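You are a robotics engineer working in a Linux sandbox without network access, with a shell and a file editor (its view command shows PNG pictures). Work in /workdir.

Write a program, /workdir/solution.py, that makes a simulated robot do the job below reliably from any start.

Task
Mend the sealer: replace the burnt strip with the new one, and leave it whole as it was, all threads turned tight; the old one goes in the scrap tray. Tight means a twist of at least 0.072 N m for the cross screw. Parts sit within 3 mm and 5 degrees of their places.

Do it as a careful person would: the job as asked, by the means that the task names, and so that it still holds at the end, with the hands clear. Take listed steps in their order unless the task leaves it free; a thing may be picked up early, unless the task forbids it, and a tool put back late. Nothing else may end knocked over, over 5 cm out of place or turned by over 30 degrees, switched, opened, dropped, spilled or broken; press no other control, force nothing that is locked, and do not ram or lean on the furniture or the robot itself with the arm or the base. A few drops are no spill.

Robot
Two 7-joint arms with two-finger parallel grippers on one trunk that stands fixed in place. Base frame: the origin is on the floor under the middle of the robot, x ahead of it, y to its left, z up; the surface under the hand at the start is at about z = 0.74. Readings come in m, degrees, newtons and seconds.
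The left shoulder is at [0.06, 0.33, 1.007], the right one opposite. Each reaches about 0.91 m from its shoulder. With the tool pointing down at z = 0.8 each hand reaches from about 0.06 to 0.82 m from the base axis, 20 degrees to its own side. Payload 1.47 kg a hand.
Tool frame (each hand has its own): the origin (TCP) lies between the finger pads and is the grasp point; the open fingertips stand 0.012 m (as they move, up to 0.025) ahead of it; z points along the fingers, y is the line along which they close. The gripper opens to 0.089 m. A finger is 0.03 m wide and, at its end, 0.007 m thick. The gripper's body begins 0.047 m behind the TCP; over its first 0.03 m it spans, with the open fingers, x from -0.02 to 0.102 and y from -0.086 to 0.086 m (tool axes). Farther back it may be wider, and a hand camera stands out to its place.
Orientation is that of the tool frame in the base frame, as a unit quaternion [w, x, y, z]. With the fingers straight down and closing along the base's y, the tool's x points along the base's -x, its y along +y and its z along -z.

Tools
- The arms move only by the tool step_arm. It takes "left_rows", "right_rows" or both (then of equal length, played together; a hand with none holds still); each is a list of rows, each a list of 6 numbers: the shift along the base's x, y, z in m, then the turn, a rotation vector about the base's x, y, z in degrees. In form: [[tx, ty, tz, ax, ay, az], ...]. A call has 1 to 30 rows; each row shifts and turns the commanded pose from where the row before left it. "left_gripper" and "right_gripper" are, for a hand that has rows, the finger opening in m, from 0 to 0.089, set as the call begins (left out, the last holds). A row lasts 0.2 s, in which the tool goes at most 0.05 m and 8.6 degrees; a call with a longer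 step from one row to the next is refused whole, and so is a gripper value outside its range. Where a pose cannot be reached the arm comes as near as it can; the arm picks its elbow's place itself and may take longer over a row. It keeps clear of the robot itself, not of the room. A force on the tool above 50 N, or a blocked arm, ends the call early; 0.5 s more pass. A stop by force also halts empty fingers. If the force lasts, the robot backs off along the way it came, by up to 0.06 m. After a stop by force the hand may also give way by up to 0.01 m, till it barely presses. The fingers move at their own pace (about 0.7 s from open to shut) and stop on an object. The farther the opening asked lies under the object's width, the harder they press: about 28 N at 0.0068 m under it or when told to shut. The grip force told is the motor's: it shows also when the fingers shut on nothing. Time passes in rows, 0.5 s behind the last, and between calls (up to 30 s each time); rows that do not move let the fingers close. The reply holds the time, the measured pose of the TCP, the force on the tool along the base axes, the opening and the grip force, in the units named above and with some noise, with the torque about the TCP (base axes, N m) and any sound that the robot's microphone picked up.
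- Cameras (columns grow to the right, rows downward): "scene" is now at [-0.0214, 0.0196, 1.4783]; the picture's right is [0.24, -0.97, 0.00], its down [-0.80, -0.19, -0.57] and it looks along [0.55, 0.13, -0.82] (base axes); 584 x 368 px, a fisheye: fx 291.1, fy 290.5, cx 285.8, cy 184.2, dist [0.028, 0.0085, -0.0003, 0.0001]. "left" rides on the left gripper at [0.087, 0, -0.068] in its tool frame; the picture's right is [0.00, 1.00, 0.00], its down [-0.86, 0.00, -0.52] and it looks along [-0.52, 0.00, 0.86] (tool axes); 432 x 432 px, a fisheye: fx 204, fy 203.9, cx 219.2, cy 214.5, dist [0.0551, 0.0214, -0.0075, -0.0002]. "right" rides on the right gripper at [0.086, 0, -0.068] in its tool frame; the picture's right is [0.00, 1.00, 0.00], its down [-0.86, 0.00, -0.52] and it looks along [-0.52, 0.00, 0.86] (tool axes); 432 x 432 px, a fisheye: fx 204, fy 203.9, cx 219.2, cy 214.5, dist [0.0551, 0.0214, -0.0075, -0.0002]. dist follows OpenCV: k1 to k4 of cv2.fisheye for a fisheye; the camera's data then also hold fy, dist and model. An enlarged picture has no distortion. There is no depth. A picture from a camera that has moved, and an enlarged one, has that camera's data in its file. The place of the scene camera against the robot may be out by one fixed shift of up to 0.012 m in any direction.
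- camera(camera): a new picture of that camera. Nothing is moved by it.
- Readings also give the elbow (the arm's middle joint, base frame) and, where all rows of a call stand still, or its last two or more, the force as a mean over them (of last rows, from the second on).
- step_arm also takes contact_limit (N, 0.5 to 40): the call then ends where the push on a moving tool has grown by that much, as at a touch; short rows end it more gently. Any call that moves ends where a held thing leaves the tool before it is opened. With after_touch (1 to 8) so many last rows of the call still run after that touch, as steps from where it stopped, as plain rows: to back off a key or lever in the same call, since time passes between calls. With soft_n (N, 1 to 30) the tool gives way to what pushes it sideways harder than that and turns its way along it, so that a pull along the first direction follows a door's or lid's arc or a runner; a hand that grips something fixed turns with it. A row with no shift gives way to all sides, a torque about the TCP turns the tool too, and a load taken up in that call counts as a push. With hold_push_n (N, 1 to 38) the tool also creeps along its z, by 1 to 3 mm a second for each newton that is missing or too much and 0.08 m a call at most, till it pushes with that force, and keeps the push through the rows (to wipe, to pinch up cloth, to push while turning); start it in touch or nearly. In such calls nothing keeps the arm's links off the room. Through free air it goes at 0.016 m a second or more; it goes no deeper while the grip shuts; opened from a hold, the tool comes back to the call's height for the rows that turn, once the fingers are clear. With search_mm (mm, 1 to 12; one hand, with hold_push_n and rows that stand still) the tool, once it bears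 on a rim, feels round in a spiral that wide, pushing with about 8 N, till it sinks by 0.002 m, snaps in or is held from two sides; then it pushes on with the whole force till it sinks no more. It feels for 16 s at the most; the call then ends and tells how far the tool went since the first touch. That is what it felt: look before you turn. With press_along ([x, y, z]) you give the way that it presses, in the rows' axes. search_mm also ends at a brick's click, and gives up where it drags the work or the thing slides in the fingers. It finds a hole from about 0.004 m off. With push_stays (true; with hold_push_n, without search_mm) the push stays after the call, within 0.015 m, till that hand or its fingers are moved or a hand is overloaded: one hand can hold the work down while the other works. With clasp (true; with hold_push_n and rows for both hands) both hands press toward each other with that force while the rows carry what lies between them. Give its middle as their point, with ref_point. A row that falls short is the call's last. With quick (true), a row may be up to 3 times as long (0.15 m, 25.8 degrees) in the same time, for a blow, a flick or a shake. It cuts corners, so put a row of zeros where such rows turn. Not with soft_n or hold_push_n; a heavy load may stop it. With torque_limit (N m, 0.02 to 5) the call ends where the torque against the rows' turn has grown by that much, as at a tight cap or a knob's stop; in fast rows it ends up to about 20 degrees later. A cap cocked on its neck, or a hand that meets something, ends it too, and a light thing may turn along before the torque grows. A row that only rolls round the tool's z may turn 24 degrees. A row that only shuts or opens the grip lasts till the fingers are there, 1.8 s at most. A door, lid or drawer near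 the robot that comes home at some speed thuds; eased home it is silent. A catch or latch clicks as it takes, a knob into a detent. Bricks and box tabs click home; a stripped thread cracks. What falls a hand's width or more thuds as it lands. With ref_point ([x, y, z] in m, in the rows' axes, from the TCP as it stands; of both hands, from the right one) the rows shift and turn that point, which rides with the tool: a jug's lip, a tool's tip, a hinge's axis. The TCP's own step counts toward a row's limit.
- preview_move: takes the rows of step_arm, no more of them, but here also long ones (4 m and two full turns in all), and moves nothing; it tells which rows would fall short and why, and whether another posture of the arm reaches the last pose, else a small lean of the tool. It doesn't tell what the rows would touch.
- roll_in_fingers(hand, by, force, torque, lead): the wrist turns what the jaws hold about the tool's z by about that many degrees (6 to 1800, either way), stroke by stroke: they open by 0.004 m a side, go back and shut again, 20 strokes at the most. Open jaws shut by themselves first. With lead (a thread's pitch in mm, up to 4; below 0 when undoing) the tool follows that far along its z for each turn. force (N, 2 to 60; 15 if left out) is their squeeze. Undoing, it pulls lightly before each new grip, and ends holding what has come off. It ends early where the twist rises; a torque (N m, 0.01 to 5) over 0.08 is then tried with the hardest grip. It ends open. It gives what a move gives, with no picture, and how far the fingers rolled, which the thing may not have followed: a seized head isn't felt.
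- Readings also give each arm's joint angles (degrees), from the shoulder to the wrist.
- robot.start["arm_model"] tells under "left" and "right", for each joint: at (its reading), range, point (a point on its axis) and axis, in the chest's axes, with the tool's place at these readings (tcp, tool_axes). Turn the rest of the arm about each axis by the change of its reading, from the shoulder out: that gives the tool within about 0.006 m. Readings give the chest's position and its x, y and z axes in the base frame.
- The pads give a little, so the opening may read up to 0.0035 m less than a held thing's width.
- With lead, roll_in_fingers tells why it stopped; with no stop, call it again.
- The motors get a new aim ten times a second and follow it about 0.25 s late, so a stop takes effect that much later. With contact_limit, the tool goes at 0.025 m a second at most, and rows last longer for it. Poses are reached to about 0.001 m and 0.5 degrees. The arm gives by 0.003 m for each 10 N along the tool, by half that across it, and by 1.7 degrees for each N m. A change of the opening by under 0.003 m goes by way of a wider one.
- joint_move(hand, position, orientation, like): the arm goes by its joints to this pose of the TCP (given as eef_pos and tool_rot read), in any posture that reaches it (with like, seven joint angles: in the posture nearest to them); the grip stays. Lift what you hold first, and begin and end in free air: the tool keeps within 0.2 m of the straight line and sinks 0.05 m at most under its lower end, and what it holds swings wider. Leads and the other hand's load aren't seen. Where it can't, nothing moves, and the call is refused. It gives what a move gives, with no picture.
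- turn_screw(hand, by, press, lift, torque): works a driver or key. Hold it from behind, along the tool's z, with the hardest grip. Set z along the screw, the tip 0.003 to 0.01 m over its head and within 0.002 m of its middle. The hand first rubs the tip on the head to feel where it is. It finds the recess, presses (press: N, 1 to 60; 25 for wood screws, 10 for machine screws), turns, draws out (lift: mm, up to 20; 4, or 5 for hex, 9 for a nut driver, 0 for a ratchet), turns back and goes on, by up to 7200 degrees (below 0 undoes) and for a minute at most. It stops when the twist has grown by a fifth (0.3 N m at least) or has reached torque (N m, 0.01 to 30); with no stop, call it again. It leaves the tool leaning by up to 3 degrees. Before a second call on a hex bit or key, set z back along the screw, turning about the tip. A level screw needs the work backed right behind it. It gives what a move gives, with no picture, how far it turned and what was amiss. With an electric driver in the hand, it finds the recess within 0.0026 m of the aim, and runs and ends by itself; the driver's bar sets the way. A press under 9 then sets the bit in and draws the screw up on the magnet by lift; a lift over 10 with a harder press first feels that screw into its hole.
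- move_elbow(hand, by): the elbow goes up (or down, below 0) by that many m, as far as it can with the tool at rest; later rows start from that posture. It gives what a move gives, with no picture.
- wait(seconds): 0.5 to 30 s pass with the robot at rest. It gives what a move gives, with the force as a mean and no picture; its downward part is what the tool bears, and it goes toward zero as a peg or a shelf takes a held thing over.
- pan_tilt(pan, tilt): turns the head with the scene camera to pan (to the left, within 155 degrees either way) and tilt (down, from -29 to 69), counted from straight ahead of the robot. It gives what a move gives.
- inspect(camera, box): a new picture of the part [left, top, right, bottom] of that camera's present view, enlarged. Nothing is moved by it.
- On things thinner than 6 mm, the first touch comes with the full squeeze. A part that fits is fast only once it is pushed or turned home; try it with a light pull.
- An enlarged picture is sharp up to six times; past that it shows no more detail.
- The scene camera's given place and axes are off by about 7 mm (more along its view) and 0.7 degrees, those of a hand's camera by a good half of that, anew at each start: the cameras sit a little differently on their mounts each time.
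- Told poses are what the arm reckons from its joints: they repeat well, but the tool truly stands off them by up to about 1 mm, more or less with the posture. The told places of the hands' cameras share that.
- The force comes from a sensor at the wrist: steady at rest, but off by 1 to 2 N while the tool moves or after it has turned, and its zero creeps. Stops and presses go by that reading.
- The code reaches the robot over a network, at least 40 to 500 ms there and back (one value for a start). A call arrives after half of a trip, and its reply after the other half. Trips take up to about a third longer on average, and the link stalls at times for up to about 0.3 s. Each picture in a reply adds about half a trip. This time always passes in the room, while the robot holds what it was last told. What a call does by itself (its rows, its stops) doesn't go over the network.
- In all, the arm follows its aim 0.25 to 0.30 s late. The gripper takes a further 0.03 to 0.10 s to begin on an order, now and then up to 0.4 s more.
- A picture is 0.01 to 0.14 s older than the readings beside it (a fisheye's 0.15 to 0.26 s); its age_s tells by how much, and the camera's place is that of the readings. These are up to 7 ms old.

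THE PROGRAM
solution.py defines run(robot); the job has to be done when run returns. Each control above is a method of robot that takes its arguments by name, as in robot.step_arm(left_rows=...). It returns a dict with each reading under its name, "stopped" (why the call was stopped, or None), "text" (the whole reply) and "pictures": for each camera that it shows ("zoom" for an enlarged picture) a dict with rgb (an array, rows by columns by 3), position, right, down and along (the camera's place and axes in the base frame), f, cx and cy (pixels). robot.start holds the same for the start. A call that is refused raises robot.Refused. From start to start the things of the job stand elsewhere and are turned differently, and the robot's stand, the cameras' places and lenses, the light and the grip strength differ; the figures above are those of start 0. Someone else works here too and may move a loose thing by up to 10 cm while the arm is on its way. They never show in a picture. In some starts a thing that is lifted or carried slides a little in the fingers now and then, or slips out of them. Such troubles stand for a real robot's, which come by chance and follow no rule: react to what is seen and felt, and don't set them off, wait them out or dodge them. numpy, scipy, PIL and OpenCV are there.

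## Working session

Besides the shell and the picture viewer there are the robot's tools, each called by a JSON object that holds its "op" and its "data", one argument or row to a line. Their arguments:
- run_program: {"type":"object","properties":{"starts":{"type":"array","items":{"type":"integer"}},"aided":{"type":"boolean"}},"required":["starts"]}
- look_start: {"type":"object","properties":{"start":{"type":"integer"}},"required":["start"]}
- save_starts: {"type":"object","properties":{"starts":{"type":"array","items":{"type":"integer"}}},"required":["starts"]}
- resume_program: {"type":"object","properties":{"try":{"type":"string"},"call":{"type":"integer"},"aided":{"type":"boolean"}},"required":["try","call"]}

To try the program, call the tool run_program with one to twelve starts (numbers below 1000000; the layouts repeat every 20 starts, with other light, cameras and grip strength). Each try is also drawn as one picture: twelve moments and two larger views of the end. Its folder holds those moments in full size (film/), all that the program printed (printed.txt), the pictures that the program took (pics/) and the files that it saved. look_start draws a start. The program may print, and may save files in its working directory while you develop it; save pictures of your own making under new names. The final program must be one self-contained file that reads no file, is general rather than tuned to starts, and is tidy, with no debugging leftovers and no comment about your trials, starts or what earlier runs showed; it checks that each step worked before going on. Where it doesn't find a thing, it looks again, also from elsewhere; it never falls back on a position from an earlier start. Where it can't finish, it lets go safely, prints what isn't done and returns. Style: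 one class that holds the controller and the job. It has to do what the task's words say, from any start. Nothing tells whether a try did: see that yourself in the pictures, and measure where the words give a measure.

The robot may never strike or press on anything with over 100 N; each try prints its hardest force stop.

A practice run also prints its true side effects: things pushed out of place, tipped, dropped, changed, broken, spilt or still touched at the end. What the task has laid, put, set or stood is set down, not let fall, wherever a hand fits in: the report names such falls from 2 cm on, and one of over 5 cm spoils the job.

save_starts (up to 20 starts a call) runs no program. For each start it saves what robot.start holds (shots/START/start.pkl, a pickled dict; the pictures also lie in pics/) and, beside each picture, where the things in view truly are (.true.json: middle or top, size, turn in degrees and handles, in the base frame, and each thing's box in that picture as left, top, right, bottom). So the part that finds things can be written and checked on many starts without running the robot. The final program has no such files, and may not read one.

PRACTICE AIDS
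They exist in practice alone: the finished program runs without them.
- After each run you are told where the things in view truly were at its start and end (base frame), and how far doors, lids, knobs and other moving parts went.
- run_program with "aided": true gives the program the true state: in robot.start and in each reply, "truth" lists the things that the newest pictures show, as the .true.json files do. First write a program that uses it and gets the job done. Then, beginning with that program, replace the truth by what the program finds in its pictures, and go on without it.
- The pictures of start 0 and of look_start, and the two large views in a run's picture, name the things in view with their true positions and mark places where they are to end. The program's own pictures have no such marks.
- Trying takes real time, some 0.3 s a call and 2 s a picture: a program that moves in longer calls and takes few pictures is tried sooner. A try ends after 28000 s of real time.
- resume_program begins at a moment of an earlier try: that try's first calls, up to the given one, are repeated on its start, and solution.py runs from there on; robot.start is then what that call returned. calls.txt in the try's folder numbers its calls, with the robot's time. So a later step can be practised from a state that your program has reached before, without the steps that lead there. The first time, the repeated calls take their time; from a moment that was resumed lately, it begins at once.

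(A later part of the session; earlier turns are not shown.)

```bash
cd /workdir && cat vis.py
```

```text
import cv2
import numpy as np
from scipy.spatial.transform import Rotation

MM = 0.001


# ---------------------------------------------------------------- poses (4 x 4 matrices)

def shift(x=0.0, y=0.0, z=0.0):
    pose = np.eye(4)
    pose[:3, 3] = x, y, z
    return pose


def turn(x=0.0, y=0.0, z=0.0):
    """A turn by a rotation vector in degrees."""
    pose = np.eye(4)
    pose[:3, :3] = Rotation.from_rotvec([x, y, z], degrees=True).as_matrix()
    return pose


def inv(pose):
    back = np.eye(4)
    back[:3, :3] = pose[:3, :3].T
    back[:3, 3] = -pose[:3, :3].T @ pose[:3, 3]
    return back


def nudge(pose, by):
    """The pose shifted (mm) and turned (degrees) in its own axes."""
    return pose @ shift(*np.multiply(by[:3], MM)) @ turn(*by[3:])


def raised(pose, by):
    return shift(z=by) @ pose


def apply(pose, points):
    return np.asarray(points, float) @ pose[:3, :3].T + pose[:3, 3]


def rotvec(pose):
    return Rotation.from_matrix(pose[:3, :3]).as_rotvec(degrees=True)


def apart(pose, other):
    """Where the other pose lies in the first one's axes, in mm and degrees."""
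    step = inv(pose) @ other
    return np.r_[step[:3, 3] / MM, rotvec(step)]


def unit(v):
    return v / np.maximum(np.linalg.norm(v, axis=-1, keepdims=True), 1e-12)


def dot(a, b):
    return (a * b).sum(-1, keepdims=True)


def heading(pose):
    """How far the pose is turned about the vertical, in degrees, going by its y axis."""
    return np.degrees(np.arctan2(-pose[0, 1], pose[1, 1]))


# ---------------------------------------------------------------- shapes (sizes in mm)
# A shape is a list of solids, which hide what lies behind them, and a table of points on its edges.
# A row of the table holds: the point, the edge's direction, the normals of the two faces that meet
# there, the edge's rounding, +-1 for the two flanks of a turned part, such a flank's slope, and how
# far (mm) the true edge may lie off.

EYE = np.eye(3)
SLACK = 0.12


def edge(start, end, first, second, rounding=0.0, flank=0, slope=0.0):
    start, end = np.array(start, float), np.array(end, float)
    length = np.linalg.norm(end - start)
    count = int(np.clip(length / 1.5, 3, 12 + length / 8))
    steps = (np.arange(count) + 1.0) / (count + 1)
    rows = np.tile(np.r_[start * MM, unit(end - start), first, second, rounding * MM, flank, slope, SLACK], (count, 1))
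    rows[:, :3] += np.outer(steps, end - start) * MM
    rows[:, 12] += steps * length * slope * MM
    return rows


def rim(middle, axis, radius, first, second):
    """A round edge; its faces' normals are given as (along the axis, outward)."""
    angles = np.linspace(0, 2 * np.pi, int(np.clip(6 * radius, 20, 40)), endpoint=False)
    out = np.outer(np.cos(angles), EYE[(axis + 1) % 3]) + np.outer(np.sin(angles), EYE[(axis + 2) % 3])
    faces = [along * EYE[axis] + outward * out for along, outward in (first, second)]
    return np.hstack([np.add(middle, out * radius) * MM, np.cross(EYE[axis], out), *faces,
                      np.tile((0, 0, 0, SLACK), (len(out), 1))])


def block(x, y, z, rounding=0.0, without=""):
    """A box; 'without' names faces or edges that do not show, such as "z-" or "x+y-"."""
    span, edges = np.array([x, y, z], float), []
    for a in range(3):
        b, c = sorted({0, 1, 2} - {a})
        for i, j in ((0, 0), (0, 1), (1, 0), (1, 1)):
            names = "xyz"[b] + "-+"[i], "xyz"[c] + "-+"[j]
            if not {names[0], names[1], names[0] + names[1]} & set(without.split()):
                first, second = (2 * i - 1) * EYE[b], (2 * j - 1) * EYE[c]
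                corner = span[b, i] * EYE[b] + span[c, j] * EYE[c] - rounding * (first + second)
                edges.append(edge(corner + (span[a, 0] + rounding) * EYE[a],
                                  corner + (span[a, 1] - rounding) * EYE[a], first, second, rounding))
    return [((span + 0.3 * rounding * np.array([1, -1])) * MM, None)], edges


def lathe(axis, middle, profile, rims=(), flanks=None):
    """A turned part: (place along the axis, radius) pairs, and which corners and stretches show."""
    profile = np.array(profile, float)
    places = np.add(middle, np.outer(profile[:, 0], EYE[axis]))
    steps = np.diff(profile, axis=0)
    normals = np.vstack([(-1, 0), unit(steps[:, ::-1] * (-1, 1)), (1, 0)])
    solids, edges = [], [rim(places[i], axis, profile[i, 1], normals[i], normals[i + 1]) for i in rims]
    for i in np.flatnonzero(steps[:, 0] > 0):
        across = profile[i:i + 2, 1].min() * (1 - EYE[axis])
        solids.append((np.array([places[i] - across, places[i + 1] + across]).T * MM, axis))
        if flanks is None or i in flanks:
            edges += [edge(*places[i:i + 2], np.zeros(3), np.zeros(3), profile[i, 1], side, steps[i, 1] / steps[i, 0])
                      for side in (-1, 1)]
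    return solids, edges


def hole(middle, axis, radius, side):
    return [], [rim(middle, axis, radius, (side, 0), (side, 0))]


def line(start, end, face=(0, 0, 1)):
    return [], [edge(start, end, face, face)]


def bulk(x, y, z):
    """A box that only hides things."""
    return [(np.array([x, y, z], float) * MM, None)], []


def roughly(slack, piece):
    for rows in piece[1]:
        rows[:, -1] = slack
    return piece


def shape(*pieces):
    edges = [rows for piece in pieces for rows in piece[1]]
    return {"solids": [solid for piece in pieces for solid in piece[0]],
            "edges": np.vstack(edges) if edges else np.zeros((0, 16))}


def hidden(points, eye, solids, margin):
    """Which of the points are hidden from the eye by solids that have grown by the margin."""
    rays = eye - points
    rays[np.abs(rays) < 1e-9] = 1e-9
    result = np.zeros(len(points), bool)
    for span, axis in solids:
        low, high = (span[:, 0] - margin - points) / rays, (span[:, 1] + margin - points) / rays
        enter, leave = np.minimum(low, high).max(1), np.maximum(low, high).min(1)
        if axis is not None:
            flat = 1 - EYE[axis]
            p, d = (points - span.mean(1)) * flat, rays * flat
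            radius = (span[axis - 1, 1] - span[axis - 1, 0]) / 2 + margin
            a, b = (d * d).sum(1), (p * d).sum(1)
            root = np.sqrt(np.maximum(b * b - a * ((p * p).sum(1) - radius ** 2), 0))
            enter, leave = np.maximum(enter, (-b - root) / a), np.minimum(leave, (-b + root) / a)
        result |= np.maximum(enter, 0) < np.minimum(leave, 1)
    return result


def filling(form, share=1.0):
    """Points that fill a shape's solids, or that share of their size."""
    ticks = [[(low + high + share * (high - low) * np.linspace(-1, 1, min(int((high - low) / 0.008) + 2, 10))) / 2
              for low, high in span] for span, _ in form["solids"]]
    return np.vstack([np.stack(np.meshgrid(*axes), -1).reshape(-1, 3) for axes in ticks])


def touches(points, form, margin):
    spans = np.array([span for span, _ in form["solids"]])
    low, high = spans[..., 0] - margin, spans[..., 1] + margin
    points = points[((points > low.min(0)) & (points < high.max(0))).all(1), None]
    return bool(((points > low) & (points < high)).all(2).any())


def contour(rows, eye):
    """Where rows of an edge table lie and run as seen from the eye, and whether they face it."""
    base, along, first, second, rounding, flank, slope, _ = np.split(rows, [3, 6, 9, 12, 13, 14, 15], axis=1)
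    sight = unit(eye - base)
    faces = (dot(sight, first) > 0.03).astype(int) + (dot(sight, second) > 0.03)
    across, bisector = unit(np.cross(along, sight)), unit(first + second)
    toward = np.cross(across, along)
    lean = np.clip(slope * dot(sight, along) / np.maximum(dot(sight, toward), 1e-6), -1, 1)
    side = np.where(flank != 0, flank, np.sign(dot(across, bisector)))
    out = np.where(faces == 2, bisector, side * across * np.sqrt(1 - lean ** 2) + toward * lean)
    shows = ((flank != 0) & (np.abs(lean) < 0.9)) | (faces == 1) | ((faces == 2) & (rounding < 1.1 * MM))
    return base + rounding * out, unit(along + slope * out), shows[:, 0]


def outline(form, eye):
    """The edge points of a shape that show from the eye (in its axes): places, directions and slack."""
    points, directions, shows = contour(form["edges"], eye)
    shows &= ~hidden(points, eye, form["solids"], -0.3 * MM)
    return points[shows], directions[shows], form["edges"][shows, -1]


# ---------------------------------------------------------------- pictures

SURE, FOUND, PASSABLE = 0.72, 0.6, 0.5


def project(view, points):
    """Pixels of points that are given in the camera's axes."""
    lens, depth = view["lens"], points[..., 2:]
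    if lens.get("model") != "fisheye":
        return points[..., :2] / np.maximum(depth, 1e-3) * lens["f"] + (lens["cx"], lens["cy"])
    off = np.linalg.norm(points[..., :2], axis=-1, keepdims=True)
    angle = np.arctan2(off, depth)
    bent = angle * np.polyval([*lens["dist"][::-1], 1], angle ** 2)
    return points[..., :2] * bent / np.maximum(off, 1e-9) * (lens["f"], lens["fy"]) + (lens["cx"], lens["cy"])


def sample(image, pixels):
    grid = pixels.reshape(-1, pixels.shape[-2], 2).astype(np.float32)
    values = cv2.remap(image, grid, None, cv2.INTER_LINEAR, borderMode=cv2.BORDER_REPLICATE)
    return values.reshape(*pixels.shape[:-1], -1)


def inside(view, pixels, margin=3):
    rows, columns = view["image"].shape[:2]
    result = (pixels > margin).all(-1) & (pixels < (columns - 1 - margin, rows - 1 - margin)).all(-1)
    if view["lens"].get("model") == "fisheye":
        middle = view["lens"]["cx"], view["lens"]["cy"]
        result &= np.linalg.norm(pixels - middle, axis=-1) < 1.1 * view["lens"]["f"]
    return result


def make_view(picture):
    told = np.eye(4)
    told[:3, :3] = Rotation.from_matrix(np.array([picture[k] for k in ("right", "down", "along")]).T).as_matrix()
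    told[:3, 3] = picture["position"]
    image = cv2.GaussianBlur(np.asarray(picture["rgb"], np.float32), (0, 0), 0.8)
    return {"told": told, "image": image, "lens": {k: v for k, v in picture.items() if k != "rgb"}}


def expected_edges(view, form, seen, covers):
    """Where a shape's edges should show: points, pixels, normals, pixels per mm and slack.

    'seen' is the shape's pose in the camera's axes; 'covers' lists (shape, such a pose, margin).
    """
    points, along, slack = outline(form, inv(seen)[:3, 3])
    near = apply(seen, points)
    pixels = project(view, near)
    keep = inside(view, pixels) & (near[:, 2] > 0.01)
    for other, pose, margin in covers:
        back = inv(pose)
        keep &= ~hidden(apply(back, near), back[:3, 3], other["solids"], margin)
    points, near, pixels = points[keep], near[keep], pixels[keep]
    along = along[keep] @ seen[:3, :3].T
    normals = unit(project(view, near + 1e-4 * along) - pixels)[:, ::-1] * (1, -1)
    moved = project(view, near + 1e-4 * unit(np.cross(along, near))) - pixels
    return points, pixels, normals, np.abs((moved * normals).sum(1)) * 10, slack[keep]


def find_edges(view, pixels, normals, reach):
    """For each pixel: how far along its normal the likeliest edge within reach lies, and how clear it is."""
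    steps = np.arange(-np.ceil(reach.max()) - 2, np.ceil(reach.max()) + 2.1, 0.5)
    tangents = normals[:, ::-1] * (1, -1)
    profile = sum(sample(view["image"], (pixels + k * tangents)[:, None] + steps[:, None] * normals[:, None])
                  for k in (-1.5, 0, 1.5)) / 3
    slope = np.linalg.norm(profile[:, 4:] - profile[:, :-4], axis=2) / 2
    slope *= 150 / (profile[:, 2:-2].mean(2) + 50)
    left, middle, right, steps = slope[:, :-2], slope[:, 1:-1], slope[:, 2:], steps[3:-3]
    peak = (middle >= left) & (middle > right) & (np.abs(steps) <= reach[:, None])
    merit = peak * np.sqrt(middle) * np.exp(-(steps / reach[:, None]) ** 2)
    best = np.arange(len(pixels)), merit.argmax(1)
    bend = np.minimum(left[best] - 2 * middle[best] + right[best], -1e-6)
    offsets = steps[best[1]] + np.clip(0.25 * (left[best] - right[best]) / bend, -0.25, 0.25)
    strength = middle[best] * peak[best]
    return offsets, strength ** 2 / (strength ** 2 + 4.0 ** 2)


def adjust(terms, doubt, reaches=(2.5, 1.5, 1.0, 0.6, 0.4), start=0):
    """Finds the numbers for which shapes best match the edges in pictures.

    A term is (view, shape, place, covers); place(numbers) is the shape's pose in the camera's axes.
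    'doubt' tells how far each number may lie from zero. Returns the numbers and a mark from 0 to 1:
    the share of edge points found where they should be, for the doubtful number that is borne out worst.
    """
    doubt = np.array(doubt, float)
    free, numbers = np.flatnonzero(doubt > 0), np.zeros(len(doubt)) + start
    for reach in reaches:
        slopes, gaps, clear, widths = [], [], [], []
        for view, form, place, covers in terms:
            points, pixels, normals, scale, slack = expected_edges(view, form, place(numbers), covers)
            if len(points) < 3:
                continue
            width = np.maximum(np.maximum(reach, 3 * slack) * scale, 1.5 + reach)
            offsets, clearness = find_edges(view, pixels, normals, width)
            moved = [project(view, apply(place(numbers + 0.01 * np.eye(len(doubt))[k]), points)) for k in free]
            noise = np.hypot(0.4, slack * scale)
            slopes.append(((np.array(moved) - pixels) * normals).sum(2).T / 0.01 / noise[:, None])
            gaps.append(offsets / noise)
            widths.append(width / noise)
            clear.append(clearness)
        if sum(map(len, gaps)) < 15:
            return numbers, 0.0
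        slopes, gaps, clear, widths = map(np.concatenate, (slopes, gaps, clear, widths))
        step = np.zeros(len(free))
        for _ in range(6):
            weights = 0.2 * clear / (1 + ((gaps - slopes @ step) / (0.4 * widths)) ** 2) ** 2
            normal = slopes.T @ (slopes * weights[:, None]) + np.diag(doubt[free] ** -2.0)
            step = np.linalg.solve(normal, slopes.T @ (weights * gaps) - numbers[free] / doubt[free] ** 2)
        numbers[free] += step
    found = (clear > 0.3) & (np.abs(gaps - slopes @ step) < 2.0)
    bearing = (slopes * doubt[free])[:, (free < 6) & (doubt[free] >= 1)] ** 2
    return numbers, float(((found @ bearing + 2 * found.mean()) / (bearing.sum(0) + 2)).min())


def grain(image):
    """Per pixel, the doubled direction of the edge there, as a vector of length 0 to 1."""
    level = 150 / (image.mean(2, keepdims=True) + 50) / 8
    gx, gy = (cv2.Sobel(image, cv2.CV_32F, dx, 1 - dx) * level for dx in (1, 0))
    total = (gx * gx + gy * gy).sum(2) + 6.0 ** 2
    return np.dstack([(gx * gx - gy * gy).sum(2) / total, 2 * (gx * gy).sum(2) / total])


def scan(terms, span):
    """Tries a grid of nudges up to the span and gives the best few that differ.

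    A term is (view, shape, its pose in the camera's axes, covers).
    """
    corners = terms[0][1]["edges"][:, None, :3] / MM
    levers = np.r_[1, 1, 1, np.radians(np.linalg.norm(np.cross(corners, EYE), axis=2).max(0)) / 2]
    step = 0.6
    while np.prod(2 * np.round(span * levers / step) + 1) > 12000:
        step *= 1.1
    ticks = [np.arange(-count, count + 1) * step / lever for count, lever in zip(np.round(span * levers / step), levers)]
    shifts, turns = (np.stack(np.meshgrid(*axes), -1).reshape(-1, 3) for axes in (ticks[:3], ticks[3:]))
    scores = np.zeros((len(turns), len(shifts)))
    for view, form, seen, covers in terms:
        points, _, normals, scale, _ = expected_edges(view, form, seen, covers)
        if len(points) < 3:
            continue
        field = cv2.GaussianBlur(grain(view["image"]), (0, 0), 0.3 + 0.4 * step * np.median(scale))
        every = slice(None, None, 1 + len(points) // 150)
        points, (nx, ny) = points[every], normals[every].T
        for score, spin in zip(scores, turns):
            pixels = project(view, apply(seen, apply(turn(*spin), points) + shifts[:, None] * MM))
            found = sample(field, pixels)
            score += ((found[..., 0] * (nx * nx - ny * ny) + found[..., 1] * 2 * nx * ny) * inside(view, pixels)).sum(1)
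    nudges = np.hstack([np.tile(shifts, (len(turns), 1)), np.repeat(turns, len(shifts), 0)])
    scores, best = scores.ravel(), []
    for _ in range(3):
        best.append(nudges[scores.argmax()])
        scores[np.linalg.norm((nudges - best[-1]) * levers, axis=1) < 2.5 * step] = -np.inf
    return best


def best_nudge(terms, doubt, span, enough=SURE, lead=0.0):
    """The step (a pose, in the shape's axes) after which a shape matches best, and its mark; terms as for scan.

    Far steps are tried until a mark is good enough; one must beat the nearest step's mark by the lead.
    """
    def refine(step):
        numbers, mark = adjust([(view, form, partial(nudge, seen @ step), covers)
                                for view, form, seen, covers in terms], doubt)
        return nudge(step, numbers), mark

    best = nearest = refine(np.eye(4))
    middle = np.eye(4)
    for share in (1, 0.5) if np.any(span) and terms else ():
        if best[1] >= enough:
            break
        nudges = scan([(view, form, seen @ middle, covers) for view, form, seen, covers in terms], np.multiply(span, share))
        best = max(best, *(refine(nudge(middle, by)) for by in nudges), key=lambda result: result[1])
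        middle = best[0]
    return nearest if nearest[1] >= max(best[1] - lead, PASSABLE) else best


def tint(image, white):
    """Redness, yellowness and brightness, measured against the board's colour."""
    r, g, b = np.moveaxis(image / white + 0.03, -1, 0)
    return np.stack([(r - g) / (r + g), (g - b) / (g + b), 0.25 * np.log((r + g + b) / 3)], -1)


def stencil(paint, angle, cell):
    """For patches of paint turned by an angle: a filter for each colour, and one for their edges."""
    border = 2.5 * cell
    half = int(max(np.hypot(x + border, max(-low, high) + border) for _, x, low, high in paint) / cell) + 1
    rows, columns = np.mgrid[-half:half + 1, -half:half + 1] * cell
    cos, sin = np.cos(np.radians(angle)), np.sin(np.radians(angle))
    across, along = cos * columns + sin * rows, cos * rows - sin * columns
    outside, edges = {}, 0
    for colour, x, low, high in paint:
        sides, ends = np.abs(across) - x, np.maximum(low - along, along - high)
        outside[colour] = np.minimum(outside.get(colour, np.inf), np.maximum(sides, ends))
        edges = edges + np.where(sides > ends, 1, -2) * np.maximum(1 - np.abs(np.maximum(sides, ends)) / cell, 0)
    filters = {}
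    for colour in set(outside) & set(COLOURS):
        within, around = outside[colour] <= 0, (outside[colour] > 0.7 * cell) & (outside[colour] < border)
        filters[colour] = (within / within.sum() - 0.7 * around / around.sum()).astype(np.float32)
    edges = edges / np.abs(edges).sum()
    return filters, [(edges * weight).astype(np.float32) for weight in (cos * cos - sin * sin, 2 * cos * sin)]


def specks(image, free, cell):
    """How much each place differs from all that is round it, a screw's length away."""
    level = np.log(cv2.GaussianBlur(image, (0, 0), 2 / cell) + 20)
    places = np.dstack(np.indices(free.shape)[::-1])
    around = (sample(level, places + turn(z=angle)[:2, 0] * 13 / cell) for angle in range(0, 360, 20))
    unlike = np.min([np.linalg.norm(level - other, axis=2) for other in around], 0)
    return np.sqrt(cv2.GaussianBlur(unlike * free, (0, 0), 2 / cell)) * free


def sightings(view, paint, level, area, cell, covers):
    """The likeliest places (score, x, y, angle) of a painted thing, or else a speck, in an area of the level's plane."""
    ticks = [np.arange(low + 3, high - 3, cell) * MM for low, high in area]
    grid = np.stack(np.meshgrid(*ticks, [0.0]), -1)[:, :, 0]
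    near = apply(inv(view["pose"]) @ level, grid)
    pixels = project(view, near)
    free = inside(view, pixels) & (near[..., 2] > 0.02)
    if free.sum() < 100:
        return []
    crop = tuple(slice(index.min(), index.max() + 1) for index in np.nonzero(free))
    grid, near, free = grid[crop], near[crop], free[crop]
    image = sample(view["image"], pixels[crop])
    light = image[free].sum(1)
    white = image[free][light >= np.percentile(light, 75)].mean(0)
    for other, pose, margin in covers:
        back = inv(pose)
        free[free] = ~hidden(apply(back, near[free]), back[:3, 3], other["solids"], margin)
    tints, edges = tint(image, white), grain(image) * free[..., None]
    likeness = {colour: (free * np.exp(-(((tints - COLOURS[colour]) / 0.2) ** 2).sum(-1))).astype(np.float32)
                for colour, *_ in paint if colour in COLOURS}
    length = max((max(-low, high) for _, _, low, high in paint), default=0)
    best, angles = np.full(free.shape, -1.0) if paint else specks(image, free, cell), np.zeros(free.shape)
    for angle in np.linspace(-180, 180, int(np.clip(3 * length / cell, 12, 150)) * bool(paint), endpoint=False):
        filters, edge_filters = stencil(paint, angle, cell)
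        score = sum(cv2.filter2D(edges[..., k], -1, edge_filters[k], borderType=cv2.BORDER_CONSTANT) for k in (0, 1))
        for colour, weights in filters.items():
            score += 2 / len(filters) * cv2.filter2D(likeness[colour], -1, weights, borderType=cv2.BORDER_CONSTANT)
        angles[score > best], best = angle, np.maximum(best, score)
    found = []
    for _ in range(4):
        peak = np.unravel_index(best.argmax(), best.shape)
        found.append((best[peak], *grid[peak][:2], angles[peak]))
        best[np.linalg.norm(grid - grid[peak], axis=-1) < max(0.012, 0.4 * length * MM)] = -1
    return found
```

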